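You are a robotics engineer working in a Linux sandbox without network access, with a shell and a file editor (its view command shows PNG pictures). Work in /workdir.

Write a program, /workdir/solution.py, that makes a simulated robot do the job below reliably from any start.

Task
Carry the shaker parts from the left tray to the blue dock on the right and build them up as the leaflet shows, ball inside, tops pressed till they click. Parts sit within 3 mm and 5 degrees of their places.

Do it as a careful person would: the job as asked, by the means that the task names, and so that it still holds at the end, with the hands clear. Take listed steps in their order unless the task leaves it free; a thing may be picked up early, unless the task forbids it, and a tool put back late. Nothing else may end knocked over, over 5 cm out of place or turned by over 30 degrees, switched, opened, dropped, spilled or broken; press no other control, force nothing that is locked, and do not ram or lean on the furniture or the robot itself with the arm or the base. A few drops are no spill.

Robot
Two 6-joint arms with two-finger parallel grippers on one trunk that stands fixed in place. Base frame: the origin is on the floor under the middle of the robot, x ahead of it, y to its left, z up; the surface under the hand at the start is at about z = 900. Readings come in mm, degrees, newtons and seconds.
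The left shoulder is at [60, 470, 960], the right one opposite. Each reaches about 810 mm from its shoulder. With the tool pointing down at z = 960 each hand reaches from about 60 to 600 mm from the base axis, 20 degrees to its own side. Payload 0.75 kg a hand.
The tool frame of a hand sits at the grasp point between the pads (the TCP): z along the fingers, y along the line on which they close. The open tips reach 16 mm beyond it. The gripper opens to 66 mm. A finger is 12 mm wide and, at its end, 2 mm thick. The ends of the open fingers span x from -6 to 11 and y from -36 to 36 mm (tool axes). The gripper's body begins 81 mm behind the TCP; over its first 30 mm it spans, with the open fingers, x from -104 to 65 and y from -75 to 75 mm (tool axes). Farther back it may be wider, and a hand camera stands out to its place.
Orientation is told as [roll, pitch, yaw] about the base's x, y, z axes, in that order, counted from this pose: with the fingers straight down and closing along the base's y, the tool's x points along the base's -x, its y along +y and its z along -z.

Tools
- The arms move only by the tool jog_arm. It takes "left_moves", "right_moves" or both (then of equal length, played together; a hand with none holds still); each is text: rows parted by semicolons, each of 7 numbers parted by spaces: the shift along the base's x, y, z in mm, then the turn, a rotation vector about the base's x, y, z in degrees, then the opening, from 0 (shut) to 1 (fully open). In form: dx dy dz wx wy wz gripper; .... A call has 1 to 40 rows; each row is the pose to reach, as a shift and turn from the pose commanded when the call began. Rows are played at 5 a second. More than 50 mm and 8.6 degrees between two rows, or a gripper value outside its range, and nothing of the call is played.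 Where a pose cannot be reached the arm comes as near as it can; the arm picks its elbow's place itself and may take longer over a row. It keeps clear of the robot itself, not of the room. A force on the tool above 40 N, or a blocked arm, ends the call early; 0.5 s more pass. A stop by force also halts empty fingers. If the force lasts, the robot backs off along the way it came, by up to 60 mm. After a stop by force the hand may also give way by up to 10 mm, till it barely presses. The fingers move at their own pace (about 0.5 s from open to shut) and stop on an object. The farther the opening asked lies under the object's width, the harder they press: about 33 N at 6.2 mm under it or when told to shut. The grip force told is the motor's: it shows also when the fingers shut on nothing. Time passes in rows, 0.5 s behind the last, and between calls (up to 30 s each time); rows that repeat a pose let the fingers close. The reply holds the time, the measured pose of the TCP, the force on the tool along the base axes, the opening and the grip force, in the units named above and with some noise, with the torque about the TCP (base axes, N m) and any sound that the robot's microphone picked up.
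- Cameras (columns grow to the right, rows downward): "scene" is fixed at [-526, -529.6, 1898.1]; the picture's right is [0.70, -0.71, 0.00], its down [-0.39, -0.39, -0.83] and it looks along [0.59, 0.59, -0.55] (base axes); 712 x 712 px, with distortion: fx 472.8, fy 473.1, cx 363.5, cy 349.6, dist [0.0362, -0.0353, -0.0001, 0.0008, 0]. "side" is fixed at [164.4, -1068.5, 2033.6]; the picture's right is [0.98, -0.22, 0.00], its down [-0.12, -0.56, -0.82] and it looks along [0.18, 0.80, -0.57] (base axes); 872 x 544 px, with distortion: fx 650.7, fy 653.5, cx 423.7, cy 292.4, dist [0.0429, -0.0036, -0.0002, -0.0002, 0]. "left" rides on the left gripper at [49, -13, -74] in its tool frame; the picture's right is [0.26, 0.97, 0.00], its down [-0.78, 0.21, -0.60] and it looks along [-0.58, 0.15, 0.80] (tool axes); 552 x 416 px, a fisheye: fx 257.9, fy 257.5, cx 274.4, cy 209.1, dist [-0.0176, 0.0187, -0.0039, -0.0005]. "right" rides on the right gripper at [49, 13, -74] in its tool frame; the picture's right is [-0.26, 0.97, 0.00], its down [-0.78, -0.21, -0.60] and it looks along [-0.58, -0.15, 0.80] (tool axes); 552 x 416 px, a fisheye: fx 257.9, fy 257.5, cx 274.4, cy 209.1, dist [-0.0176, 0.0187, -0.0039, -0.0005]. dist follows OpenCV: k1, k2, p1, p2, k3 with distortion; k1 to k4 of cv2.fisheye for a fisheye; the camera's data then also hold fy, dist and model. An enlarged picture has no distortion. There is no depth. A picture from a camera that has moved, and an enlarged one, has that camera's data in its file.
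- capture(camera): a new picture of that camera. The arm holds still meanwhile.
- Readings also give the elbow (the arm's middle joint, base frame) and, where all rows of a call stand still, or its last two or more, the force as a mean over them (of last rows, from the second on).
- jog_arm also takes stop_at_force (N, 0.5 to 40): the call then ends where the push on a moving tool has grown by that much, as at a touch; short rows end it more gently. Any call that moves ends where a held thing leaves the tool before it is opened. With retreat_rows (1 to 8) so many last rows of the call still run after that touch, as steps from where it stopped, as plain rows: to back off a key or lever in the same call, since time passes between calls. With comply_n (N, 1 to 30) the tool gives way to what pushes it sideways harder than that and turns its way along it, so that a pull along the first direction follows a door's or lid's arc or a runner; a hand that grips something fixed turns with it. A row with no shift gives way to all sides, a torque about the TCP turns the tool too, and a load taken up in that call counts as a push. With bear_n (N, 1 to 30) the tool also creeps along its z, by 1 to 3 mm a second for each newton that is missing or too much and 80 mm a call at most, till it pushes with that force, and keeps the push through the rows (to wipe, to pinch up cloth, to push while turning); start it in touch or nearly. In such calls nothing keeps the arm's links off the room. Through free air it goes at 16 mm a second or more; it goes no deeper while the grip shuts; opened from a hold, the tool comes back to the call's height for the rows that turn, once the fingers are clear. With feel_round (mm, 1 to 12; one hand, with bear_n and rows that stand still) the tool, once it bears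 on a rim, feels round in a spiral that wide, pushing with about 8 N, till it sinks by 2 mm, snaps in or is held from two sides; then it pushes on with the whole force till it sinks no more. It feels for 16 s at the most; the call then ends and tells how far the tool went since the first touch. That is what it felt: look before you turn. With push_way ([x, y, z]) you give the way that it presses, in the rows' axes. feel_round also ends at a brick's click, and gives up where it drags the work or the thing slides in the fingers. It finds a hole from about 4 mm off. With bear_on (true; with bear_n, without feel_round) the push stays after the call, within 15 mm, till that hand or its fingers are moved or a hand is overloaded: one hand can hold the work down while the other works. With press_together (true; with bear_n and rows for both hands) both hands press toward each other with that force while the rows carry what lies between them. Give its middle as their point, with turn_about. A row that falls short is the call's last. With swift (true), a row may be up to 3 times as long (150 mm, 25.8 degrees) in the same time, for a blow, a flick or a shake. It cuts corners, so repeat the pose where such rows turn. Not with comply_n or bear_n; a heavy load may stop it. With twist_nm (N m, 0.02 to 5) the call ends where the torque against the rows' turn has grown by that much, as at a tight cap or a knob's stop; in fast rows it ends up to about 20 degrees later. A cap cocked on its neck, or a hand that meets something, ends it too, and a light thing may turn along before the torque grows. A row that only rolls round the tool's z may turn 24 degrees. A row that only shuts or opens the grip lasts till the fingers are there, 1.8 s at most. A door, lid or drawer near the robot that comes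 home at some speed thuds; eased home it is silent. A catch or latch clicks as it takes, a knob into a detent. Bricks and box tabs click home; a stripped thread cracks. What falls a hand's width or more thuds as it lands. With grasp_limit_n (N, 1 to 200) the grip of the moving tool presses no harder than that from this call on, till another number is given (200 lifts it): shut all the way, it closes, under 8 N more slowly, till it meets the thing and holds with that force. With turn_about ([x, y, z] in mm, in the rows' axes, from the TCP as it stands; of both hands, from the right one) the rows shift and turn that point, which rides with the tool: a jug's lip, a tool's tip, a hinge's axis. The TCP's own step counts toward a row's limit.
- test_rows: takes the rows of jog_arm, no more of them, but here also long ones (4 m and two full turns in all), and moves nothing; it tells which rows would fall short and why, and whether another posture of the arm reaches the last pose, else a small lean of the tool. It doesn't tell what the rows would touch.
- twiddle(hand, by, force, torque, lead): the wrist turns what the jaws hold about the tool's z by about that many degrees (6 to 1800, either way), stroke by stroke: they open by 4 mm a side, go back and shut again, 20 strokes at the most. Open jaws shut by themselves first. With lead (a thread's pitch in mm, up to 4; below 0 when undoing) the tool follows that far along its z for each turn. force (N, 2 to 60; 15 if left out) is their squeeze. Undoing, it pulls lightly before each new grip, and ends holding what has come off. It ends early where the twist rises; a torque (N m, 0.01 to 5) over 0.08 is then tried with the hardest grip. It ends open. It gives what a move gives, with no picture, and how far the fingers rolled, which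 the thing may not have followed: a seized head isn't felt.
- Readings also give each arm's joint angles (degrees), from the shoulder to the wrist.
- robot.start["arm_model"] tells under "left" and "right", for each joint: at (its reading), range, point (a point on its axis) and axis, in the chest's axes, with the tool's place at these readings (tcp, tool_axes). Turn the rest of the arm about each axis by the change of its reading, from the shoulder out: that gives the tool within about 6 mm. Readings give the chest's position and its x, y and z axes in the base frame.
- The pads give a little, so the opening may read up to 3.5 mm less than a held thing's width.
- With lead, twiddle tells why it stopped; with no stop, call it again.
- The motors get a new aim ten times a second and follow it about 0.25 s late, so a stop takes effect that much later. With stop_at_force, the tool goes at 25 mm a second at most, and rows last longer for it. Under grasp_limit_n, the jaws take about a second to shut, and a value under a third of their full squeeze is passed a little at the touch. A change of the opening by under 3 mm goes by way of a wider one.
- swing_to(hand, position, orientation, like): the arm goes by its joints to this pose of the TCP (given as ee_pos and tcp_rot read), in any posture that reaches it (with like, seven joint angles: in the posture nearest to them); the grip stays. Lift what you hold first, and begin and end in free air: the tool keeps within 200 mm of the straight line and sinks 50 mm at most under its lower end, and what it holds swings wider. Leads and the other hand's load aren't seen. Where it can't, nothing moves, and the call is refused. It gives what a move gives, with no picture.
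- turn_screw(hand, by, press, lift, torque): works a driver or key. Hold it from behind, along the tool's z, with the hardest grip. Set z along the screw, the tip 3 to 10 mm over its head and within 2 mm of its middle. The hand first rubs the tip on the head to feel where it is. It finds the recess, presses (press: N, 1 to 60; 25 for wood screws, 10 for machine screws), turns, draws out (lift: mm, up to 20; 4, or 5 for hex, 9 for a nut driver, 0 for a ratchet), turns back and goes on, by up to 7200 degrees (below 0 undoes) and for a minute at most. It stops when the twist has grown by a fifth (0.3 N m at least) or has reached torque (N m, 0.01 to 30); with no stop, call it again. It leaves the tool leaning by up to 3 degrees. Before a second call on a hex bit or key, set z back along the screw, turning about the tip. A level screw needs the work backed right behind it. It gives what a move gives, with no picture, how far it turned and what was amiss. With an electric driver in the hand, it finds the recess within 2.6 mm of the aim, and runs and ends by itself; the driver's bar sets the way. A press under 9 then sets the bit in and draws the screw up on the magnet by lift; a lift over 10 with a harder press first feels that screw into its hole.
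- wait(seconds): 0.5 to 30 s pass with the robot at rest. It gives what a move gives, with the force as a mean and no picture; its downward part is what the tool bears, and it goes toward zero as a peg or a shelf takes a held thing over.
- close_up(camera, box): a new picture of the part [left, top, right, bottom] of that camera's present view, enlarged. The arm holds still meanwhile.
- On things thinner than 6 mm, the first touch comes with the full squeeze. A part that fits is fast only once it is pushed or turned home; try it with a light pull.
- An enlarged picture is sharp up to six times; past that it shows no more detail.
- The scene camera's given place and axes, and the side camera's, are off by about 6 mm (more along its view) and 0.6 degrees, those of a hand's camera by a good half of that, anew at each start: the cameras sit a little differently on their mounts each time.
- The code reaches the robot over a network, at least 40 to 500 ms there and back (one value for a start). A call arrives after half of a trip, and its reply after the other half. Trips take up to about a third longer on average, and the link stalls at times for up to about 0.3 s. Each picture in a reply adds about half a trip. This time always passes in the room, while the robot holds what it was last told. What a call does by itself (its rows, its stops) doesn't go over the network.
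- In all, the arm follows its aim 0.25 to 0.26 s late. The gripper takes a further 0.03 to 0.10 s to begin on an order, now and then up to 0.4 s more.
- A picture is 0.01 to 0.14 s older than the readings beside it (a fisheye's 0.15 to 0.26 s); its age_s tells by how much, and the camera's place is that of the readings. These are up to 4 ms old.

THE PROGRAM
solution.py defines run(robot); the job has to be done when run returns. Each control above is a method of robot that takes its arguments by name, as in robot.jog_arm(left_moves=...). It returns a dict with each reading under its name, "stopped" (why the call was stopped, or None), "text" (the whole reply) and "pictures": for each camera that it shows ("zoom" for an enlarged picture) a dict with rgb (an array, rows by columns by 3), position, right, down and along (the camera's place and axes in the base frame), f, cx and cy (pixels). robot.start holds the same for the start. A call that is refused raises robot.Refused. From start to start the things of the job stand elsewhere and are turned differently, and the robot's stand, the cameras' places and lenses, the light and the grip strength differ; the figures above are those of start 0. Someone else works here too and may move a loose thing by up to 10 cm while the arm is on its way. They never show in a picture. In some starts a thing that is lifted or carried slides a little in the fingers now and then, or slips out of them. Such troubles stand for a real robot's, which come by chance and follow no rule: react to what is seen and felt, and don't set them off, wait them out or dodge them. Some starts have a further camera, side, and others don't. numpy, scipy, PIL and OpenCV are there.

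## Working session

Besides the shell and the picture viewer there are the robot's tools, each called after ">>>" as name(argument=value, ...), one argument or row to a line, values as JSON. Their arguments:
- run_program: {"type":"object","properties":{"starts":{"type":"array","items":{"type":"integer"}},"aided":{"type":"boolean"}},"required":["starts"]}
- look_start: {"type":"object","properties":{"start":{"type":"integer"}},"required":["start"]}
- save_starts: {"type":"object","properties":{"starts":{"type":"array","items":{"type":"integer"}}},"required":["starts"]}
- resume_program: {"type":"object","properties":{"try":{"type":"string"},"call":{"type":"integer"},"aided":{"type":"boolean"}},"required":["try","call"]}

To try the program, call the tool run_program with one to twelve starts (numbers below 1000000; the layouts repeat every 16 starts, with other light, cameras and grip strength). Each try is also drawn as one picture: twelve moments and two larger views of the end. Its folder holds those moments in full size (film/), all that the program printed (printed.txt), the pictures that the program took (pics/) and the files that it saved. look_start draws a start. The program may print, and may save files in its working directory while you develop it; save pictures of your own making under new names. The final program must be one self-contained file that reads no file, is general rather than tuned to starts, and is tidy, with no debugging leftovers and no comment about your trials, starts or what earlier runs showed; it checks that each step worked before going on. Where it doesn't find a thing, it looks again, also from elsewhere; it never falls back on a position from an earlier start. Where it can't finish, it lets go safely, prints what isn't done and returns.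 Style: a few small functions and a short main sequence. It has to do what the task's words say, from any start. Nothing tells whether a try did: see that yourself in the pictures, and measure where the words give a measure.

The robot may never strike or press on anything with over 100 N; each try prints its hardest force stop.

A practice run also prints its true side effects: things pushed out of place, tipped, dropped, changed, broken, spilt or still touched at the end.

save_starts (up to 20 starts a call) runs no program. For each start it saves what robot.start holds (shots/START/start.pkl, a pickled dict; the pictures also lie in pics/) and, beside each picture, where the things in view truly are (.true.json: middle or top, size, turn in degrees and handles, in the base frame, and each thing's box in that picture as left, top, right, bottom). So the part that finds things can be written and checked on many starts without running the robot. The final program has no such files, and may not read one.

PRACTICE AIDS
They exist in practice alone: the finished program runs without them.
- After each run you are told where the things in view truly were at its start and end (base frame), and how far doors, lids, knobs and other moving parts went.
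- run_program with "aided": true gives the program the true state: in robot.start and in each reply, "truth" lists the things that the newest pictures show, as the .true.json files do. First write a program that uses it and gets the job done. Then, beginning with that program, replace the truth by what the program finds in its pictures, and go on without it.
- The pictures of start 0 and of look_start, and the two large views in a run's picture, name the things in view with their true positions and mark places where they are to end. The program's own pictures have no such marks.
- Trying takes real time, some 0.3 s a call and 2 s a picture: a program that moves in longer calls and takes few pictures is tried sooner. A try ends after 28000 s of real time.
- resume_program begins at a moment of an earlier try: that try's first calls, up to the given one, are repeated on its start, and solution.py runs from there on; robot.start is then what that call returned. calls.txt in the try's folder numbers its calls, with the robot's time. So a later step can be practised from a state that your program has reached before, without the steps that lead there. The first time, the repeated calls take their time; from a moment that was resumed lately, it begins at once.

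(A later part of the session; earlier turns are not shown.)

```bash
cd /workdir && ls && ls dev && cat dev/build.sh && wc -l src/*.py && cat src/h_job.py
```

```text
dev
lay.py
mont.py
pics
runs
shots
solution.py
src
src_018
src_027
src_031
src_033
src_old
start0
v
CAL.pkl
KNOWN.pkl
PAIRS.pkl
X.pkl
an1.py
an2.py
ball.py
ball2.py
ball3.py
ball4.py
ball5.py
ball6.py
base.py
bias.py
build.sh
cal.py
cal1.pkl
cal2.py
caldata.py
calm.py
calm2.py
caltest.py
cand.py
cups.py
cut.py
det.py
drop.py
ev.py
exp1.py
exp2.py
exp3.py
exp4.py
exp5.py
exp6.py
exp7.py
exp8.py
exp9.py
expball.py
explib.py
expo.py
exppluck.py
exptamp.py
fallen.py
fitlib.py
flip.py
hollow.py
hooks.py
known.py
landrep.py
leaf.py
lk.py
margins.py
mk.py
multi.py
obs.pkl
off.py
pairs.py
pairs2.py
pl.py
plantest.py
prof.py
quality.pkl
quality.py
rep.sh
replay.py
rim.py
rim2.py
rim3.py
sh.py
slab2.py
slides.py
sub.py
t.py
thin.py
tin2.py
vario.py
cd /workdir
case $1 in
 fast) (cat src/*.py dev/hooks.py; python dev/known.py; [ -n "$2" ] && cat $2) > solution.py;;
 full) cat src/*.py dev/hooks.py $2 > solution.py;;
 final) cat src/*.py > solution.py;;
esac
python -c "import solution"
   94 src/a_geometry.py
  171 src/b_shapes.py
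  231 src/c_vision.py
  260 src/d_arm.py
   54 src/e_calibration.py
  259 src/f_scene.py
  148 src/g_handling.py
  208 src/h_job.py
 1425 total
# ---------------------------------------------------------------- the job

TOPS = (STRAINER, CAP)


def drop_off(scene, part):
    """Where the part's foot is when the hand lets go of it. The fingers cannot open down in the tin."""
    base, height = STEPS[part]
    return place(scene.poses[base] @ frame(UP * (TIN.height - 19 if part is BALL else height)))


def shift(scene, part):
    """Put the part down between the arms, as upright as one grasp can get it."""
    middle, spot, pose = scene.lane(0, 10), scene.spot(part), scene.poses[part]
    for target in np.linspace(middle, spot, int(norm(spot - middle) / 250) + 1, endpoint=False):
        scan(scene, target)
    scene.put(part, pose)
    targets = free_spot(scene, part, scene.arms)
    options = [(*plan(scene, arm, part, targets), arm) for arm in scene.arms]
    cost, grasp, arm = min(options, key=lambda option: option[0])
    if cost > HOPELESS:
        raise Trouble(f"neither hand can get at the {part.name}")
    pick(scene, arm, part, grasp)
    set_down(scene, arm, targets)
    if part is scene.fallen:
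        find(scene, part)
    else:
        scene.poses[part] = measure(scene, arm, part, (frame(scene.spot(part)), STANDING))


def fetch(scene, part):
    """Get the part upright into the right hand, by way of the counter where that takes it."""
    for bearable in [EASY] + 4 * [AWKWARD]:
        cost, grasp = plan(scene, scene.right, part, frame(drop_off(scene, part)) @ SPINS)
        if cost < bearable and lean(scene.poses[part]) < 30:
            return pick(scene, scene.right, part, grasp)
        shift(scene, part)
    raise Trouble(f"the right hand cannot get at the {part.name}")


def aim_anew(scene, part, target):
    """The part's target pose, shifted to where its base shows now."""
    base, before = STEPS[part][0], drop_off(scene, part)
    shape = MOUTH if base is TIN else base
    scene.poses[base] = measure(scene, scene.right, shape, (scene.poses[base], SEATED))
    return frame(drop_off(scene, part) - before) @ target


def bring_over(scene, part):
    """Carry the part to just above its base. Gives the pose to lower it to."""
    arm, base = scene.right, STEPS[part][0]
    target = placing(scene, arm, frame(drop_off(scene, part)) @ SPINS)
    goal, clear = target @ inv(arm.hold), (scene.poses[base] - target)[2, 3] + base.height + 12
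    aside = frame(25 * (part is STRAINER) * np.cross(goal[:3, 1], UP))    # or it would hide the tin
    travel(scene, arm, raised(aside @ goal, clear + 14))
    scene.tried.append(goal)
    target = aim_anew(scene, part, target)
    arm.move(raised(target @ inv(arm.hold), clear + 6), 15)
    check_hold(scene, arm)
    arm.settle(raised(target @ inv(arm.hold), clear), 1.5)
    return target


def put_in_ball(scene):
    """Centre the ball in the tin's mouth, against which its outline shows best, and let it go."""
    arm, target = scene.right, bring_over(scene, BALL)
    target = raised(target, GRIP[BALL] - apply(inv(arm.hold), PAD)[0, 2])
    arm.land(target @ inv(arm.hold), beyond=-9)
    check_hold(scene, arm)
    goal = aim_anew(scene, BALL, target) @ inv(arm.hold)
    arm.land(goal, beyond=0)
    arm.centre(goal)
    arm.grip(girth(BALL) + 4)
    arm.grip(girth(BALL) - 11, 2)
    arm.move(raised(arm.pose, 50), 8)
    if holding(arm):
        raise Trouble("the ball stayed in the hand")
    scene.poses[BALL], arm.load = scene.goal(BALL), None


def put_on(scene, part):
    """Put the part onto its base. A top slides the last bit by itself, so as not to tilt the tin."""
    arm = scene.right
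    for _ in range(4):
        target = bring_over(scene, part)
        arm.land(target @ inv(arm.hold), beyond=-3.5 if part in TOPS else 6)
        check_hold(scene, arm)
        goal = target @ inv(arm.hold)
        if gap(arm.pose, goal)[2] < 5:
            arm.relax(goal)
            return release(scene, arm)
        arm.relax(arm.pose)
    raise Trouble(f"the {part.name} does not go onto the {STEPS[part][0].name}")


def tamp(scene, part):
    """Press a top that lies loose on its base home with the fingertips."""
    arm, top = scene.right, place(scene.poses[part]) + UP * part.height
    goal = frame(top) @ attitude(bearing(top - arm.shoulder), 0) @ frame(-TIP)
    travel(scene, arm, raised(goal, 30))
    arm.grip(12)
    arm.settle(raised(goal, 8), 1.5)
    arm.land(goal)
    arm.press(goal)
    arm.relax(goal)
    arm.move(raised(goal, 30), 8)


def sits_right(scene, part):
    pose = scene.poses[part]
    return lean(pose) < 4 and norm(place(pose - scene.goal(part))) < (9 if part is BALL else 3)


def seen_at_goal(scene, part):
    """Whether the part shows at or about its place, from one side or another."""
    arm, goal, seen = scene.right, scene.goal(part), False
    guesses = [(goal, STANDING)] if part is BALL else [(goal, SEATED), (raised(goal, 6), ASKEW)]
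    for swing in (0, -50, 50):
        approach(scene, arm, part.centre(goal), swing, *((0, 260) if part is BALL else (35, 200)))
        sighting = sight(scene, arm, part, *guesses)
        if sighting.match > part.least_match:
            scene.poses[part], seen = sighting.pose, True
        if sighting.match < 0.3 or seen and sits_right(scene, part):
            break
    return seen


def verify(scene, part):
    if not (seen_at_goal(scene, part) and sits_right(scene, part)):
        scene.built = [other for other in scene.built if other is not part]
        scene.upset(part)
        raise Trouble(f"the {part.name} does not sit right")


def install(scene, part):
    """One step of the leaflet. After a mishap, the part may have got to its place by itself."""
    near = part in scene.poses and norm(place(scene.poses[part] - scene.goal(part))[:2]) < 80
    if not (near and seen_at_goal(scene, part)):
        find(scene, part)
    if not sits_right(scene, part):
        fetch(scene, part)
        scene.right.clicked = False
        if part is BALL:
            put_in_ball(scene)
        else:
            put_on(scene, part)
        verify(scene, part)
    if part in TOPS and not scene.right.clicked:
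        tamp(scene, part)
        if not scene.right.clicked:
            raise Trouble(f"the {part.name} did not click")
        verify(scene, part)
    scene.built.append(part)
    scene.right.clicked, scene.tried = False, []


def let_go(scene, arm):
    """Put what the hand still holds on the counter, and take the hand away."""
    part = arm.load
    if holding(arm):
        set_down(scene, arm, free_spot(scene, part, [arm]))
    elif part:
        scene.poses[part], arm.load = frame(scene.on_ground(place(arm.pose)[None])[0]), None
    if part:
        scene.upset(part)
    park(scene, arm)


def take_stock(scene):
    """After a mishap: empty the hands, and see whether tray and dock lie where they did."""
    for arm in scene.arms:
        let_go(scene, arm)
    for arm, plate in [(scene.left, TRAY), (scene.right, DOCK)]:
        known = scene.plates[plate]
        view = look(scene, arm, place(known), plate.radius + 100, 0, 20, 1.3 * plate.radius + 200)
        if (sighting := sight_slab(view, plate, known, 0.1)) and norm(gap(sighting.pose, known)) > 3:
            scene.put_plate(plate, sighting.pose)


def persist(scene, part, mishaps):
    for attempt in range(18):
        try:
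            if attempt:
                take_stock(scene)
            return install(scene, part)
        except Lost:
            raise
        except mishaps as trouble:
            print(f"Mishap: {trouble}.")
    raise Lost(f"too many mishaps with the {part.name}")


def run(robot):
    scene, mishaps = Scene(Arm(robot, "left"), Arm(robot, "right")), (Trouble, robot.Refused)
    try:
        calibrate(scene)
        for part in STEPS:
            persist(scene, part, mishaps)
        verify(scene, CAP)    # it stays in place only as long as the whole shaker does
    except mishaps as trouble:
        print(f"Giving up: {trouble}.")
    for arm in scene.arms:
        try:
            let_go(scene, arm)
        except mishaps as trouble:
            print(f"The {arm.side} hand could not be put away: {trouble}.")
    undone = [part.name for part in STEPS if part not in scene.built]
    print(f"Not done: {', '.join(undone)}." if undone else "The shaker is built.")
```

```bash
cd /workdir && cat dev/exppluck.py && cat src/d_arm.py
```

```text
# ======== development: plucking the tin
def offs(scene):
    arm=scene.right; approach(scene,arm,BALL.centre(scene.goal(BALL)),0,0,260)
    b=sight(scene,arm,BALL,(scene.goal(BALL),STANDING)); t={o['name']:o for o in LAST['truth']}
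    return b.pose,np.subtract(t['chilling ball']['centre'],t['shaker tin']['centre'])[:2],t['shaker tin']['centre']
def pluck(scene,d,side):
    arm=scene.right
    def aim():
        top=place(scene.poses[TIN]@frame(UP*(TIN.height-6)))
        return frame(top)@attitude(bearing(top-arm.shoulder),0)@frame([0,3*side,0]-TIP)
    travel(scene,arm,raised(aim(),25)); arm.settle(raised(aim(),14),1.5)
    scene.poses[TIN]=measure(scene,arm,MOUTH,(scene.poses[TIN],SEATED)); goal=aim()
    arm.land(goal,beyond=0); arm.centre(goal)
    w=2*(TIN.radius_at(TIN.height-6)+3-d)
    arm.grip(w,6); arm.rest(); w1=arm.width
    tipped=measure(scene,arm,MOUTH,(scene.poses[TIN],HELD))
    sh=(inv(goal)@(tipped-scene.poses[TIN])@frame(UP*TIN.height))[:3,3]
    arm.grip(FULL_OPEN); arm.land(goal,beyond=0)
    back=measure(scene,arm,MOUTH,(scene.poses[TIN],SEATED))
    sb=(inv(goal)@(back-scene.poses[TIN])@frame(UP*TIN.height))[:3,3]
    arm.move(raised(goal,30),8)
    return goal,w1-w,sh,sb
def _run(robot):
    scene, mishaps = Scene(Arm(robot,'left'), Arm(robot,'right')), (Trouble, robot.Refused); calibrate(scene); arm=scene.right
    for part in(TIN,BALL): persist(scene,part,mishaps)
    p,t,c=offs(scene); P('EXP start',place(p-scene.goal(BALL)),t,c)
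    for k,d in enumerate(DD):
        side=1 if k%2 else -1
        goal,dw,sh,sb=pluck(scene,d,side); p,t,c=offs(scene)
        P('EXP',d,side,'dw %.1f'%dw,'tipped',sh[:2]*side,'back',sb[:2]*side,'ball',place(p)[:2],'true(tool)',(goal[:2,:2].T@t)*side,c[:2])
DD=[1,1,1.5,1.5,2,2,2.5,2.5,3,3,2,2,1.5,1.5]
# ---------------------------------------------------------------- arms

JOINTS = [0, 1, 3, 4, 5, 6]
DROOP = np.array([0, 0.9, 0.5, 0, 0.05, 0])                # mean lag of the joints behind their aim
STICKING = np.array([0.1, 0.7, 0.33, 0.12, 0.15, 0.1])     # what friction adds to it, either way
FIRM = 33.0    # the hardest push, in newtons
# Joint angles short of the limits, of a stretched elbow or wrist and of a shoulder leaning back.
WORKING = np.array([[-120, -42, 27, -100, 20, -165], [120, 65, 170, 100, 122, 165]])
# Sections of a finger: its extent in the tool's x, in y beyond half the opening, and its z.
FINGER = [((-1.5, 8.5), (0, 2.5), [16]), ((-19, 19), (5, 23), [-34]),
          ((-29, 28), (7, 27), [-48]), ((-29, 28), (7, 27), [-66])]
HAND = np.concatenate([grid((-22, 28), np.linspace(-75, 75, 7), [-80]),    # rail
                       grid((45, 66), (-23, 0, 23), (-72, -95)),           # camera
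                       grid((-104, -70), (-25, 25), (-88, -135)),          # bracket
                       grid((-35, 35), (-35, 35), (-140, -185, -230))])    # wrist


def finger_pieces(opening):
    """Corners of the convex pieces that make up the fingers."""
    sections = [grid(*section) + [0, opening / 2, 0] for section in FINGER]
    return np.array([np.concatenate(pair) * [1, side, 1]
                     for pair in zip(sections, sections[1:]) for side in (-1, 1)])


def hand_points(opening):
    pieces = finger_pieces(opening)
    blades = np.linspace(pieces[:2, :4], pieces[:2, 4:], 5)
    return np.concatenate([blades.reshape(-1, 3), *pieces[4:], HAND])


class Chain:
    """The arm's nominal kinematics."""

    def __init__(self, model, chest):
        self.zero, self.axes = np.array(model["at"])[JOINTS], unit(np.array(model["axis"])[JOINTS])
        self.points = np.array(model["point"])[JOINTS] + chest
        turn = Rotation.from_matrix(np.array(model["tool_axes"]).T).as_rotvec(degrees=True)
        self.tool = frame(np.add(model["tcp"], chest), turn)
        self.twists = np.zeros((6, 4, 4))
        self.twists[:, :3, :3] = np.cross(np.eye(3), self.axes[:, None])
        self.twists[:, :3, 3] = np.cross(self.points, self.axes)

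    def links(self, joints):
        angles = np.radians(joints - self.zero)[..., None, None]
        turns = (np.eye(4) + np.sin(angles) * self.twists
                 + (1 - np.cos(angles)) * (self.twists @ self.twists))
        for k in range(1, 6):
            turns[..., k, :, :] = turns[..., k - 1, :, :] @ turns[..., k, :, :]
        return turns

    def forward(self, joints):
        return self.links(joints)[..., 5, :, :] @ self.tool

    def jacobian(self, joints):
        links = self.links(joints)
        axes = (links[..., :3, :3] @ self.axes[..., None])[..., 0]
        points = apply(links, self.points[:, None])[..., 0, :]
        levers = place(links[..., 5:, :, :] @ self.tool) - points
        return np.swapaxes(np.concatenate([np.radians(np.cross(axes, levers)), axes], -1), -1, -2)

    def inverse(self, pose, joints, low=-180, high=180):
        """The joint angles, sought from the given ones, that come nearest to the pose (or poses)."""
        for _ in range(14):
            slopes, miss = self.jacobian(joints), gap(pose, self.forward(joints))[..., None]
            free = np.where((slopes * miss).sum(-2) > 0, joints < high, joints > low)
            slopes = slopes * free[..., None, :]
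            across = np.swapaxes(slopes, -1, -2)
            step = np.linalg.solve(across @ slopes + 1e-3 * np.eye(6), across @ miss)[..., 0]
            step /= np.maximum(abs(step).max(-1, keepdims=True) / 25, 1)
            joints = np.clip(joints + step, low, high)
            if abs(step).max() < 1e-3:
                break
        return joints

    def facing(self, pose):
        """A posture with the elbow up that is turned toward the pose."""
        way = bearing(place(pose) - self.points[0])
        swing = (way - bearing(self.points[4] - self.points[0])) * self.axes[0, 2]
        roll = (bearing(pose[..., :3, 1]) - way + 90) % 360 - 180
        roll = roll * -np.sign(self.axes[5] @ self.tool[:3, 2])
        return np.stack(np.broadcast_arrays(self.zero[0] + swing, 5, 85, 0, 70, roll), -1)


class Arm:
    """One arm with its camera. Its poses are true ones: the readings, set right by calibration."""

    def __init__(self, robot, side):
        self.robot, self.side, self.sign = robot, side, 1 if side == "left" else -1
        self.chain = Chain(robot.start["arm_model"][side], np.array(robot.start["chest position"]))
        self.shoulder, self.clicked = self.chain.points[1], False
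        self.read(robot.wait(seconds=0.5))
        self.lens = robot.capture(camera=side)["pictures"][side]
        self.told_mount = inv(self.chain.forward(self.joints)) @ camera_pose(self.lens)
        self.set_errors(np.zeros(18))
        self.aim, self.droop = self.joints - DROOP / 2, DROOP
        self.opening = FULL_OPEN
        self.load = self.hold = None    # the part in the hand, and its pose in the tool's frame

    def set_errors(self, errors):
        """Six joint offsets, then a shift and turn each for the camera's mount and the shoulder."""
        self.errors, self.offsets = errors, errors[:6]
        self.mount = moved(self.told_mount, errors[6:12])
        self.base = moved(frame(self.shoulder), errors[12:]) @ frame(-self.shoulder)

    def read(self, reply):
        turn = Rotation.from_euler("xyz", reply[f"{self.side}_tcp_rot"], degrees=True)
        told = frame(reply[f"{self.side}_ee_pos"], turn.as_rotvec(degrees=True)) @ attitude(0, 0)
        self.joints = self.chain.inverse(told, np.array(reply[f"{self.side}_joint angles"])[JOINTS])
        self.width, self.push = reply[f"{self.side}_width"], reply[f"{self.side}_ft_force"][2]
        return self.listen(reply)

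    def listen(self, reply):
        self.clicked |= any(sound in str(reply.get("heard")) for sound in ("snap", "click"))
        return reply

    def pose_at(self, joints):
        return self.base @ self.chain.forward(joints + self.offsets)

    @property
    def pose(self):
        return self.pose_at(self.joints)

    def joints_for(self, pose, near=None):
        pose, limits = inv(self.base) @ pose, WORKING + [[-2], [2]] + self.offsets
        start = self.chain.facing(pose) if near is None else near + self.offsets
        return self.chain.inverse(pose, start, *limits) - self.offsets

    def ease(self, pose):
        """Degrees that the joints have to spare at the pose; below zero it is out of reach."""
        joints = self.joints_for(pose)
        spare = np.minimum(joints - WORKING[0], WORKING[1] - joints).min(-1)
        return np.where(norm(gap(pose, self.pose_at(joints)), axis=-1) < 0.5, spare, -90)

    def play(self, aims, openings=None):
        """Command these joint angles, a row each."""
        steps = gap(self.chain.forward(np.array(aims)), self.chain.forward(self.aim))
        openings = np.broadcast_to(self.opening if openings is None else openings, len(steps))
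        rows = np.c_[steps, np.clip(openings / FULL_OPEN, 0, 1)]
        text = "; ".join(" ".join(f"{value:.3f}" for value in row) for row in rows)
        stopped = self.read(self.robot.jog_arm(**{f"{self.side}_moves": text}))["stopped"]
        self.aim, self.opening = aims[-1], openings[-1]
        if stopped or abs(self.aim - self.joints).max() > 20:
            self.aim = self.joints - DROOP
            raise Trouble(f"the {self.side} arm was stopped: {stopped or 'it fell short'}")

    def path(self, goal, pace):
        """Joint angles along the straight way, pace mm apart, or by the joints where that fails."""
        way = gap(goal, self.pose)
        count = int(max(norm(way[:3]) / pace, norm(way[3:]) / 6)) + 2
        poses = between(self.pose, goal, count)
        path = np.array([self.joints, *self.joints_for(poses[1:])])
        if abs(gap(poses, self.pose_at(path))).max() > 15 or abs(np.diff(path, axis=0)).max() > 30:
            return np.linspace(path[0], path[-1], int(abs(path[-1] - path[0]).sum() / 6) + count)
        return path

    def follow(self, path):
        """Go through these joint angles, aiming ahead of the joints' droop and friction."""
        steps = np.diff(path, axis=0)
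        lag = np.clip(self.joints - self.aim, self.droop - STICKING, self.droop + STICKING)
        aims = [self.aim]
        for joints, step in zip(path, [steps[0], *steps]):
            lag = np.where(abs(step) > 0.03, self.droop - np.sign(step) * STICKING, lag)
            stride = gap(self.pose_at(joints - lag), self.pose_at(aims[-1]))
            rows = int(max(norm(stride[:3]) / 42, norm(stride[3:]) / 7.5)) + 1
            aims.extend(np.linspace(aims[-1], joints - lag, rows + 1)[1:])
        aims.append(aims[-1])
        for first in range(1, len(aims), 40):
            self.play(aims[first:first + 40])
        lag = self.joints - self.aim
        if norm(gap(*self.pose_at(path[[0, -1]]))) < 40:
            self.droop = np.clip(self.droop, lag - STICKING, lag + STICKING)
        else:
            self.droop = (self.droop + DROOP) / 2

    def move(self, goal, pace=25.0):
        self.follow(self.path(goal, pace))

    def settle(self, goal, within=1.0):
        """Go to the pose and correct until the readings agree, or nearly so if the joints stick."""
        for leniency in np.linspace(1, 3, 14):
            if norm(gap(goal, self.pose) * [1, 1, 0.5, 0.7, 0.7, 0.3]) < leniency * within:
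                return
            self.move(goal, 12)

    def nudge(self, goal, down):
        """A small step down or up, steered back over the goal by the joints that stick least."""
        slopes, steering = self.chain.jacobian(self.joints + self.offsets), [0, 4]
        step = np.linalg.solve(slopes, [0, 0, -down, 0, 0, 0])
        aside = np.clip(gap(goal, self.pose)[:2], -2, 2)
        step[steering] += np.linalg.solve(slopes[:2, steering], aside / 2)
        self.play([self.aim + step])

    def centre(self, goal):
        """Steer out the last tenths of a millimetre."""
        for _ in range(10):
            if norm(gap(goal, self.pose)[:2]) < 0.3:
                return
            self.nudge(goal, 0)

    def land(self, goal, beyond=6):
        """Sink until the load rests on something, or the hand is so far beyond the goal."""
        heights = [gap(self.pose, goal)[2]]
        while heights[-1] > -beyond:
            self.nudge(goal, 1.5)
            heights.append(gap(self.pose, goal)[2])
            stalled = sum(height < heights[-1] + 1.2 for height in heights[:-1])
            signs_of_touch = sum([heights[-1] < 3, self.push > 9])
            if stalled >= (10, 3, 1)[signs_of_touch] or self.push > FIRM:
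                return

    def press(self, goal):
        """Press ever harder until something clicks."""
        for _ in range(30):
            if self.clicked or self.push > FIRM:
                return
            self.nudge(goal, 2)

    def relax(self, goal):
        """Take the push off without lifting."""
        level = self.pose[2, 3]
        for _ in range(30):
            if self.push < 4.5 or self.pose[2, 3] > level + 1.5:
                return
            self.nudge(goal, -1.5)

    def grip(self, opening, rows=1):
        """Move the fingers to this opening over so many rows."""
        openings = np.linspace(self.opening, opening, rows + 1)[1:]
        self.play([self.aim] * (rows + 1), [*openings, opening])

    def rest(self):
        for _ in range(6):
            before = self.pose
            self.read(self.robot.wait(seconds=0.5))
            if norm(gap(self.pose, before)) < 1:
                return

    def snap(self, target, radius, with_fingers=False):
        """An enlarged picture of what lies within radius of the target."""
        camera = self.pose @ self.mount
        ring = circle(radius, norm(target - place(camera)), 24)[0]
        at = pixels(self.lens, apply(inv(camera) @ aimed(place(camera), target), ring))
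        size = self.lens["rgb"].shape[1::-1]
        box = np.clip([at.min(0) - 1, at.max(0) + 2], 0, size).astype(int)
        if np.ptp(box, axis=0).min() < 16 or np.ptp(at, axis=0).max() > 0.7 * size[1]:
            picture = self.listen(self.robot.capture(camera=self.side))["pictures"][self.side]
        else:
            reply = self.robot.close_up(camera=self.side, box=box.ravel().tolist())
            picture = self.listen(reply)["pictures"]["zoom"]
        self.joints = self.chain.inverse(camera_pose(picture) @ inv(self.told_mount), self.joints)
        masked = [] if with_fingers else apply(self.pose, finger_pieces(self.width))
        return View(picture, self.pose @ self.mount, target, radius, masked)

    def viewpoint(self, target, swing, slant, distance, ahead=14):
        """The tool pose whose camera sees the target from that side, slant and distance."""
        turn = attitude(bearing(target - self.shoulder) + swing, np.subtract(slant, ahead))
        sight = unit(np.array([-np.tan(np.radians(ahead)), -self.mount[1, 3] / 150, 1]))
        return frame(target) @ turn @ frame(-place(self.mount) - np.multiply.outer(distance, sight))
```

```bash
cd /workdir && bash dev/build.sh final && wc -l solution.py && awk 'length>105' solution.py | head; cat src/a_geometry.py src/b_shapes.py
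```

```text
1425 solution.py
"""Build the cocktail shaker in its dock.

Both arms first calibrate themselves on the tray and the dock with their hand cameras. Each part is
then found by its outline, set down between the arms by the left hand, and built in by the right.
Lengths are in mm, angles in degrees, poses are 4 x 4 matrices in the base frame.
"""
from contextlib import suppress
from dataclasses import dataclass
from functools import cached_property

import cv2
import numpy as np
from numpy.linalg import inv, norm
from scipy.optimize import least_squares
from scipy.spatial.transform import Rotation

COUNTER = 900.0
FULL_OPEN = 66.0
UP = np.array([0.0, 0.0, 1.0])


class Trouble(Exception):
    """A step did not work."""


class Lost(Trouble):
    """Trying again would not help."""


# ---------------------------------------------------------------- poses

def frame(shift=(0, 0, 0), turn=(0, 0, 0)):
    """The pose (or poses) with this shift and this rotation vector."""
    shift, turn = np.broadcast_arrays(np.asarray(shift, float), np.radians(turn))
    pose = np.tile(np.eye(4), shift.shape[:-1] + (1, 1))
    pose[..., :3, :3] = Rotation.from_rotvec(turn.copy()).as_matrix()
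    pose[..., :3, 3] = shift
    return pose


def gap(pose, origin):
    """Shift and rotation vector, along the base axes, that lead from origin to pose."""
    turn = Rotation.from_matrix(pose[..., :3, :3] @ np.swapaxes(origin[..., :3, :3], -1, -2))
    return np.concatenate([place(pose) - place(origin), turn.as_rotvec(degrees=True)], -1)


def moved(pose, step):
    """The pose after a shift and a turn about its own origin, both along the base axes."""
    step = np.asarray(step, float)
    return frame(place(pose) + step[..., :3], step[..., 3:]) @ frame(-place(pose)) @ pose


def between(start, end, count):
    return moved(start, np.outer(np.linspace(0, 1, count), gap(end, start)))


def place(pose):
    return pose[..., :3, 3]


def raised(pose, height):
    return frame(np.multiply.outer(height, UP)) @ pose


def spun(angle):
    return frame(turn=np.multiply.outer(angle, UP))


def apply(pose, points):
    return points @ np.swapaxes(pose[..., :3, :3], -1, -2) + pose[..., None, :3, 3]


def unit(vectors):
    return vectors / (norm(vectors, axis=-1, keepdims=True) + 1e-12)


def bearing(vector):
    return np.degrees(np.arctan2(vector[..., 1], vector[..., 0]))


def lean(pose):
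    """Angle between the pose's z axis and the vertical."""
    return np.degrees(np.arccos(np.clip(pose[..., 2, 2], -1, 1)))


def attitude(heading, tilt):
    """A tool that points down, leaning toward the heading by tilt, its jaws closing level."""
    return spun(heading) @ frame(turn=np.multiply.outer(180 - np.asarray(tilt), [0, 1, 0]))


def grid(*axes):
    return np.stack(np.meshgrid(*axes, indexing="ij"), -1).reshape(-1, len(axes)).astype(float)


# ---------------------------------------------------------------- shapes

SPINS = spun(range(0, 360, 10))


def circle(radius, height, count):
    """Points and tangents of a level circle."""
    angle = np.arange(count) * 2 * np.pi / count
    out = np.c_[np.cos(angle), np.sin(angle), 0 * angle]
    return radius * out + height * UP, np.cross(UP, out)


def segment(start, end, count):
    """Points and tangents of a straight edge, short of its corners."""
    points = start + np.outer(np.linspace(0.08, 0.92, count), end - start)
    return points, np.tile(unit(end - start), (count, 1))


def joined(curves):
    return [np.concatenate(column) for column in zip(*curves)]


class Lathe:
    """A round body: its profile as (radius, height) from the foot up, and its sharp rings."""

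    def __init__(self, name, profile, rings=(), least_match=0.6):
        self.name, self.least_match = name, least_match
        self.radii, self.heights = np.array(profile, float).T
        self.radius, self.height = self.radii.max(), self.heights[-1]
        self.rings = [circle(r, z, 48) for r, z in rings]
        self.middle, self.size = frame(UP * self.height / 2), np.hypot(self.radius, self.height / 2)
        self.points = joined(circle(r, z, 12) for r, z in profile)[0]
        self.lying = min(range(60, 130), key=lambda angle: self.centre(self.stance(angle))[2])
        self.tipping = np.degrees(np.arctan2(self.radii[0], self.height / 2))

    def centre(self, pose):
        return place(pose @ self.middle)

    def stance(self, angle):
        """The pose in which the body leans by that angle on the ground, its middle over the origin."""
        pose = frame(turn=(0, angle, 0)) @ inv(self.middle)
        return raised(pose, -apply(pose, self.points)[:, 2].min())

    def rests(self):
        """The ways in which it can come to rest after a fall."""
        lying = spun(range(0, 360, 8)) @ self.stance(self.lying)
        return np.array([self.stance(0), self.stance(180), *lying])

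    def leavings(self):
        """The ways in which a hand can leave it: standing, about to right itself, or lying."""
        angles = [self.lying, -self.lying, *np.linspace(-0.5, 0.5, 5) * self.tipping]
        return np.concatenate([SPINS @ self.stance(angle) for angle in angles])

    def radius_at(self, z):
        return np.interp(z, self.heights, self.radii)

    def distance(self, points):
        z = points[..., 2]
        beside = norm(points[..., :2], axis=-1) - self.radius_at(z)
        return np.maximum(beside, abs(z - self.height / 2) - self.height / 2)

    def hides(self, points, eye, margin=-0.3):
        """Which of the points the body hides from the eye."""
        ways = unit(eye - points)
        nearest = ((place(self.middle) - points) * ways).sum(1, keepdims=True)
        steps = np.maximum(nearest + np.linspace(-self.size, self.size, 40), 5)
        return (self.distance(points[:, None] + steps[..., None] * ways[:, None]) < margin).any(1)

    def flanks(self, eye):
        """The lines along which the eye's rays graze the body."""
        z = np.linspace(0.02, 0.98, 25) * self.height
        r, slope = self.radius_at(z), (self.radius_at(z + 0.1) - self.radius_at(z - 0.1)) / 0.2
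        cosine = (r + slope * (eye[2] - z)) / (norm(eye[:2]) + 1e-6)
        z, r, slope, cosine = (column[abs(cosine) < 1] for column in (z, r, slope, cosine))
        for side in (-1, 1):
            angle = np.arctan2(eye[1], eye[0]) + side * np.arccos(cosine)
            out = np.c_[np.cos(angle), np.sin(angle), 0 * angle]
            yield r[:, None] * out + z[:, None] * UP, unit(slope[:, None] * out + UP)

    def outline(self, eye):
        """Points and tangents of the edges that show from the eye, all in the body's frame."""
        points, tangents = joined([*self.rings, *self.flanks(eye)])
        stretch = np.cumsum(norm(np.cross(tangents, unit(eye - points)), axis=1))
        spaced = np.diff(stretch // 0.6, prepend=-1) > 0    # a foreshortened edge gets fewer points
        shown = spaced & ~self.hides(points, eye)
        return points[shown], tangents[shown]


class Ball(Lathe):
    def __init__(self, radius):
        angle = np.linspace(0, np.pi, 13)
        super().__init__("ball", radius * np.c_[np.sin(angle), 1 - np.cos(angle)])

    def rests(self):
        return SPINS[:1]

    def leavings(self):
        return SPINS

    def outline(self, eye):
        centre = UP * self.radius
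        depth = self.radius ** 2 / norm(eye - centre)
        points, tangents = circle(np.sqrt(self.radius ** 2 - depth ** 2), depth, 72)
        facing = aimed(centre, eye)
        return apply(facing, points), tangents @ facing[:3, :3].T


class Slab:
    """A dark rectangular plate with rounded edges, and the seats that stand on it."""

    def __init__(self, name, size, rounding, seats=()):
        self.name, self.rounding = name, rounding
        self.half, self.height = np.array(size[:2]) / 2, size[2]
        self.radius = norm(self.half)
        self.seats = {seat: frame((0, y, self.height)) for seat, y in seats}
        self.rings = [(apply(pose, points), tangents)
                      for seat, pose in self.seats.items() for points, tangents in seat.rings]

    def beyond(self, points):
        """How far outside the plate's border the points lie."""
        return (abs(points[..., :2]) - self.half).max(-1)

    def far_sides(self, eye):
        for out in np.array([[1, 0, 0], [0, 1, 0], [-1, 0, 0], [0, -1, 0]]):
            reach, along = abs(out[:2]) @ self.half, np.cross(UP, out) * [*self.half, 0]
            if eye @ out < reach:
                core = (reach - self.rounding) * out + (self.height - self.rounding) * UP
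                edge = core + self.rounding * unit(np.cross(along, eye - core))
                yield segment(edge - along, edge + along, 40)

    def outline(self, eye):
        return joined([*self.far_sides(eye), *self.rings])


class Fingertips:
    """The edges of the open fingers, as the hand's own camera sees them."""

    EDGES = np.array([[(-1.1, 0.25, 16), (-15.25, 4.05, -24)], [(-1.1, 0.25, 16), (8.4, 0.25, 16)],
                      [(8.4, 2.35, 16), (14.6, 14.75, -14)]]) + [0, FULL_OPEN / 2, 0]

    def outline(self, _):
        return joined(segment(*edge * [1, side, 1], 16) for edge in self.EDGES for side in (-1, 1))


def aimed(eye, target):
    """A pose at the eye whose z axis points at the target."""
    way = unit(target - eye)
    return frame(eye) @ attitude(bearing(way), np.degrees(np.arccos(-way[2])))


TIN = Lathe("tin", [(22.5, 0), (28.6, 105.6)],
            [(21.5, 0.3), (22.2, 1), (28.1, 105.6)], least_match=0.53)
MOUTH = Lathe("tin's mouth", [(22.5, 0), (28.6, 105.6)], [(27.7, 105.6), (28.5, 105.6)], least_match=0.5)
BALL = Ball(16)
STRAINER = Lathe("strainer", [(31.5, 0), (31.5, 14), (14.3, 37.3), (14, 49.5), (13.2, 51.5)],
                 [(31.5, 0), (31.5, 14), (14.4, 37.3), (13.2, 51.5)], least_match=0.5)
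CAP = Lathe("cap", [(17, 0), (17, 20.7), (15.4, 23.1)], [(14.3, 0), (16.9, 0), (15.4, 23.1)])
JIGGER = Lathe("jigger", [(20, 0), (20, 4), (9.5, 38), (9.5, 42.5), (16, 62.7), (16, 71.3)],
               [(19.9, 0), (16, 71.3), (13.5, 71.3)])
CUP = Lathe("cup", [(24, 0), (33, 88)], [(24, 0), (33, 88)], least_match=0.44)
SHAKER_SEAT = Lathe("shaker seat", [(32, 0), (32, 24)], [(27, 24), (32, 24)])
JIGGER_SEAT = Lathe("jigger seat", [(26, 0), (26, 9)], [(22.25, 9), (26, 9)])
DOCK = Slab("dock", (100, 170, 16), 2.0, [(SHAKER_SEAT, 32), (JIGGER_SEAT, -45)])
TRAY = Slab("tray", (190, 270, 12), 1.0)
TRAY_FLOOR = 4.0
FINGERTIPS = Fingertips()
# The leaflet's steps: each part, what it goes onto, and how far above the foot of that.
STEPS = {TIN: (SHAKER_SEAT, 0), BALL: (TIN, 4), STRAINER: (TIN, 97.5), CAP: (STRAINER, 37.5),
         JIGGER: (JIGGER_SEAT, 0)}
```

```bash
cd /workdir && cat src/c_vision.py src/e_calibration.py
```

```text
# ---------------------------------------------------------------- seeing

FAINT = 0.06    # slope of an edge that barely shows


def pixels(picture, rays):
    """Where rays, given in the camera's axes, fall in a picture."""
    off_axis = norm(rays[..., :2], axis=-1, keepdims=True) + 1e-9
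    angle = np.arctan2(off_axis, rays[..., 2:])
    if picture.get("model") == "fisheye":
        spread = angle * np.polyval([*picture["dist"][::-1], 1], angle ** 2)
    else:
        spread = np.tan(np.minimum(angle, 1.5))
    focal = [picture["f"], picture.get("fy", picture["f"])]
    return rays[..., :2] / off_axis * spread * focal + [picture["cx"], picture["cy"]]


def camera_pose(picture):
    axes = np.array([picture["right"], picture["down"], picture["along"]]).T
    return frame(picture["position"], Rotation.from_matrix(axes).as_rotvec(degrees=True))


def sample(image, at, border=cv2.BORDER_REPLICATE):
    return cv2.remap(image, np.float32(at), None, cv2.INTER_LINEAR, borderMode=border)


class View:
    """A hand camera's picture, redrawn as by a pinhole camera that looks straight at a target."""

    SIZE = 440

    def __init__(self, picture, camera, target, radius, fingers):
        self.camera, self.pose = camera, aimed(place(camera), target)
        self.scale = 2 * radius / self.SIZE
        self.focal = norm(target - place(camera)) / self.scale
        self.eye, self.to_view = place(camera), inv(self.pose)
        steps = (np.arange(self.SIZE) - self.SIZE / 2) / self.focal
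        rays = np.dstack([*np.meshgrid(steps, steps), np.ones((self.SIZE, self.SIZE))])
        source = pixels(picture, rays @ (inv(camera) @ self.pose)[:3, :3].T)
        self.rgb = sample(np.float32(picture["rgb"]), source)
        self.tone = np.sqrt(cv2.GaussianBlur(self.rgb, (0, 0), 0.8) + 4)
        clear = sample(np.ones(picture["rgb"].shape[:2], np.uint8), source, cv2.BORDER_CONSTANT)
        for corners in fingers:
            cv2.fillConvexPoly(clear, cv2.convexHull(np.int32(self.project(corners))), 0)
        self.clear = cv2.erode(clear, np.ones((7, 7)), borderValue=0)

    def project(self, points, pose=np.eye(4)):
        seen = apply(self.to_view @ pose, points)
        return seen[..., :2] * (self.focal / np.maximum(seen[..., 2:], 5)) + self.SIZE / 2

    def cells(self, at):
        """Rows and columns of the pixels nearest to these picture positions."""
        index = np.clip(at + 0.5, 0, self.SIZE - 1).astype(int)
        return index[..., 1], index[..., 0]

    def trace(self, pose, points, tangents):
        """Picture positions and normals of a curve."""
        at = self.project(points, pose)
        along = self.project(points + 0.1 * tangents, pose) - at
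        return at, unit(along[..., ::-1] * [-1, 1])

    def outline(self, shape, pose, others=()):
        """The shape's visible edge points, with their positions and normals in the picture."""
        points, tangents = shape.outline(place(inv(pose) @ self.pose))
        at, normals = self.trace(pose, points, tangents)
        points = apply(pose, points)
        shown = self.clear[self.cells(at)] > 0
        for other, where in others:
            shown &= ~other.hides(apply(inv(where), points), place(inv(where) @ self.pose), 1)
        return points[shown], at[shown], normals[shown]

    @cached_property
    def grain(self):
        """Per pixel a complex number: twice the angle of its edge's normal, and its clearness."""
        across, down = (cv2.Sobel(self.tone, -1, *order) / 8 for order in [(1, 0), (0, 1)])
        doubled = (across + 1j * down) ** 2
        return doubled.sum(2) / (abs(doubled).sum(2) + FAINT ** 2) * self.clear

    def alignment(self, at, normals):
        """From 1, where an edge with this normal passes, to -1, where one crosses it."""
        cosine = (self.grain[self.cells(at)] * (normals[..., 0] - 1j * normals[..., 1]) ** 2).real
        return cosine * cosine ** 2

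    def likeness(self, shape, poses):
        """How well the outline runs along edges, in poses that all turn one side to the eye."""
        points, tangents = shape.outline(place(inv(poses[0]) @ self.pose))
        likeness = np.ones(len(poses))
        for step in (11, 2):
            hopeful = likeness > 0.2
            curves = self.trace(poses[hopeful], points[::step], tangents[::step])
            likeness[hopeful] = self.alignment(*curves).mean(1)
        return likeness

    def search(self, shape, spots, stances):
        """The poses on these spots in which the shape seems to show, the likeliest first."""
        spots = spots[self.clear[self.cells(self.project(spots + UP * shape.radius))] > 0]
        poses = frame(spots) @ spun(bearing(spots - self.eye))
        bands = norm((spots - self.eye)[:, :2], axis=1) // 10
        likeness = np.zeros((len(spots), len(stances)))
        for band in np.unique(bands):
            for k, stance in enumerate(stances):
                likeness[bands == band, k] = self.likeness(shape, poses[bands == band] @ stance)
        while likeness.max(initial=0) > 0.35:
            best, k = np.unravel_index(likeness.argmax(), likeness.shape)
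            yield poses[best] @ stances[k]
            close = norm(spots - spots[best], axis=1) < 1.5 * shape.radius
            likeness[np.ix_(close, abs(lean(stances) - lean(stances[k])) < 1)] = 0

    def edges_near(self, at, normals, reach, darker=False):
        """Offset (pixels) and clearness (0 to 1) of the best edge along each normal."""
        step = max(0.5, reach / 25)
        offsets = np.arange(-int(reach / step) - 2, int(reach / step) + 3) * step
        line = at[:, None] + normals[:, None] * offsets[:, None]
        along = normals[:, None, ::-1] * [1, -1]
        profile = sum(sample(self.tone, line + k * along) for k in (-3, -1.5, 0, 1.5, 3)) / 5
        change = (profile[:, 2:] - profile[:, :-2]) / (2 * step)
        slope = np.maximum(change[..., 0], 0) if darker else norm(change, axis=2)
        before, here, after = slope[:, :-2], slope[:, 1:-1], slope[:, 2:]
        aligned = np.clip(2 * self.alignment(line[:, 2:-2], normals[:, None]), 0, 1)
        peaks = here * (here > before) * (here >= after) * aligned
        nearness = np.exp(-(offsets[2:-2] / reach) ** 2)
        best = np.arange(len(at)), (np.sqrt(peaks) * nearness).argmax(1)
        bend = np.minimum(before[best] - 2 * here[best] + after[best], -1e-9)
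        fine = np.clip((before[best] - after[best]) / (2 * bend), -1, 1)
        clearness = aligned[best] * np.minimum(peaks[best] / (2 * FAINT), 1)
        return offsets[2:-2][best[1]] + step * fine, clearness


@dataclass
class Sighting:
    view: View
    pose: np.ndarray
    match: float                    # share of the visible outline that lies on edges
    certainty: np.ndarray = None    # inverse covariance of the shift and turn


def clearest(sightings, least=0.0):
    good = [sighting for sighting in sightings if sighting.match >= least]
    return max(good, key=lambda sighting: sighting.match, default=None)


def edge_equations(view, shape, pose, reach, others, darker):
    """How a small step of the pose moves each outline point, and how far off its edge lies (mm)."""
    points, at, normals = view.outline(shape, pose, others)
    if not len(points):
        return np.zeros((0, 6)), np.zeros(0), np.zeros(0)
    offsets, weights = view.edges_near(at, normals, max(reach / view.scale, 2), darker)
    nudged = apply(moved(pose, 0.01 * np.eye(6)) @ inv(pose), points)
    slopes = ((view.project(nudged) - at) * normals).sum(2).T / 0.01
    return slopes * view.scale, offsets * view.scale, weights


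def fit(view, shape, guess, doubt, reaches, others=(), darker=False, start=np.zeros(6)):
    """Pull the shape's outline onto the edges; doubt tells how far off the guess may be."""
    pose, prior = moved(guess, start), np.diag(np.array(doubt, float) ** -2)
    grain = max(0.15, 0.6 * view.scale)
    for reach in reaches:
        slopes, offsets, clearness = edge_equations(view, shape, pose, reach, others, darker)
        step, pull = np.zeros(6), prior @ gap(guess, pose)
        for width in np.geomspace(max(reach, grain), max(reach / 4, grain), 5):
            weights = clearness / (1 + ((offsets - slopes @ step) / width) ** 2) ** 2
            weighted = slopes.T * weights / (3 * width) ** 2
            certainty = weighted @ slopes + prior
            step = np.linalg.solve(certainty, weighted @ offsets + pull)
        pose = moved(pose, step)
    hits = clearness * (abs(offsets - slopes @ step) < 2 * grain)
    return Sighting(view, pose, hits.sum() / max(len(hits), 40), certainty)


def best_fit(view, shape, guess, doubt, others):
    """Fit from many starts, since shiny things show false edges beside the true ones."""
    starts = np.random.default_rng(0).uniform(-1, 1, (20, 6)) * np.linspace(0, 2, 20)[:, None] ** 0.5
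    return clearest(fit(view, shape, guess, doubt, (doubt[0] + 1, 2.5, 1.5, 1, 0.6), others, start=start)
                    for start in starts * doubt)


def orient_cap(sighting):
    """The cap has one outline either way round; its open end shows as a bright rim round a hollow."""
    view, pose = sighting.view, sighting.pose
    facing = unit(place(inv(pose @ CAP.middle) @ view.pose))[2]
    rings = np.array([circle(radius, CAP.height * (facing > 0), 48)[0] for radius in (15.7, 11.5)])
    rim, hollow = view.tone[view.cells(view.project(rings, pose))].sum(-1)
    if abs(facing) < 0.25:
        sighting.match = 0
    elif (np.median(rim / hollow) > 1.05) == (facing > 0):
        sighting.pose = pose @ CAP.stance(180)


def tint(view, slab):
    """Per pixel, from 0 to 1: whether it is darker than the counter and, for the dock, bluer."""
    red, _, blue = np.moveaxis(view.rgb / np.percentile(view.rgb, 85, axis=(0, 1)), -1, 0)
    bluer = 8 * (blue - red) / (blue + 0.1) if slab is DOCK else 1
    return np.clip(np.minimum(3.2 - 4 * red, bluer), 0, 1)


def spot_slab(view, slab):
    """A rough sighting of the plate: where the counter has a patch of its size and tint."""
    cell, span = 5.0, int(slab.radius / 5) + 5
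    xs, ys = np.arange(0, 900, cell), view.eye[1] + np.arange(-600, 600, cell)
    at = view.project(grid(xs, ys, [COUNTER + slab.height])).reshape(len(xs), len(ys), 2)
    plan = np.float32((tint(view, slab) - 0.5) * view.clear)[view.cells(at)]
    steps = np.arange(-span, span + 1) * cell
    found = []
    for yaw in range(-90, 90, 5):
        local = apply(spun(-yaw), grid(steps, steps, [0]))
        beyond = slab.beyond(local).reshape(len(steps), -1)
        inside, border = beyond < -3, (beyond > 3) & (beyond < 22)
        score = cv2.filter2D(plan, -1, inside / inside.sum() - border / border.sum(),
                             borderType=cv2.BORDER_CONSTANT)
        i, j = np.unravel_index(score.argmax(), score.shape)
        found.append(Sighting(view, frame((xs[i], ys[j], COUNTER), yaw * UP), score[i, j]))
    return clearest(found)


def fit_slab(view, slab, guess, reach, tilt):
    """Fit the plate's border first, then all of it, whichever way round matches better."""
    border = Slab(slab.name, (*2 * slab.half, slab.height), slab.rounding)
    doubt = [2 * reach, 2 * reach, 4 * tilt, tilt, tilt, reach / 3]
    rough = fit(view, border, guess, doubt, np.geomspace(reach, 2, 6), darker=True).pose
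    ways = [rough, rough @ spun(180)] if slab.rings else [rough]
    return clearest(fit(view, slab, way, doubt, (3, 2, 1.5, 1, 1)) for way in ways)


def sight_slab(view, slab, expected, tilt):
    """Look for the plate both where it is expected and anywhere in the view."""
    spot = spot_slab(view, slab)
    guesses = [(expected, 6), (spot.pose if spot.match > 0.45 else None, 20)]
    return clearest((fit_slab(view, slab, guess, reach, tilt)
                     for guess, reach in guesses if guess is not None), 0.58)


# ---------------------------------------------------------------- calibration

ARM_DOUBT = np.repeat([1.5, 0.8, 0.8, 3, 2.5, 2, 3, 0.4, 6, 0.4], [1] * 6 + [3] * 4)
VIEW_DOUBT = np.repeat([0.2, 0.05], 3)


class Calibration:
    """Finds both arms' errors, and where the plates lie, from sightings of plates and fingertips."""

    def __init__(self, arms):
        self.shots = {arm: [] for arm in arms}
        self.plates = {}

    def count(self, arm, mark):
        return sum(shot[0] is mark for shot in self.shots[arm])

    def note(self, arm, view, mark, sighting):
        weight = np.linalg.cholesky(inv(inv(sighting.certainty) + np.diag(VIEW_DOUBT ** 2))).T
        self.shots[arm].append((mark, arm.joints, view.camera, sighting.pose, weight))
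        start = [arm.errors for arm in self.shots]
        start += [(*pose[:2, 3], bearing(pose[:3, 0])) for pose in self.plates.values()]
        self.assume(least_squares(self.misfit, np.concatenate(start), loss="soft_l1", f_scale=2).x)

    def assume(self, values):
        errors, spots = np.split(values, [len(self.shots) * len(ARM_DOUBT)])
        for arm, own in zip(self.shots, errors.reshape(-1, len(ARM_DOUBT))):
            arm.set_errors(own)
        for plate, (x, y, yaw) in zip(self.plates, spots.reshape(-1, 3)):
            self.plates[plate] = frame((x, y, COUNTER), yaw * UP)

    def misfit(self, values):
        self.assume(values)
        misses = [arm.errors / ARM_DOUBT for arm in self.shots]
        for arm in filter(self.shots.get, self.shots):
            marks, joints, cameras, seen, weights = map(np.array, zip(*self.shots[arm]))
            tools = arm.pose_at(joints)
            poses = np.array([self.plates.get(mark, tool) for mark, tool in zip(marks, tools)])
            miss = gap(cameras @ inv(tools @ arm.mount) @ poses, seen)
            misses.append((weights @ miss[..., None]).ravel())
        return np.concatenate(misses)

    def add_plate(self, arm, view, plate):
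        tilt = 2 if len(self.shots[arm]) > 3 else 6
        if sighting := sight_slab(view, plate, self.plates.get(plate), tilt):
            self.plates.setdefault(plate, sighting.pose)
            self.note(arm, view, plate, sighting)

    def add_fingertips(self, arm, view):
        rough = fit(view, FINGERTIPS, arm.pose, [4, 4, 4, 1, 1, 1], (8, 6, 4, 2)).pose
        sighting = fit(view, FINGERTIPS, rough, [9, 9, 9, 3, 3, 3], (2.5, 1.5, 1, 0.6))
        if sighting.match > 0.9:
            self.note(arm, view, FINGERTIPS, sighting)
```

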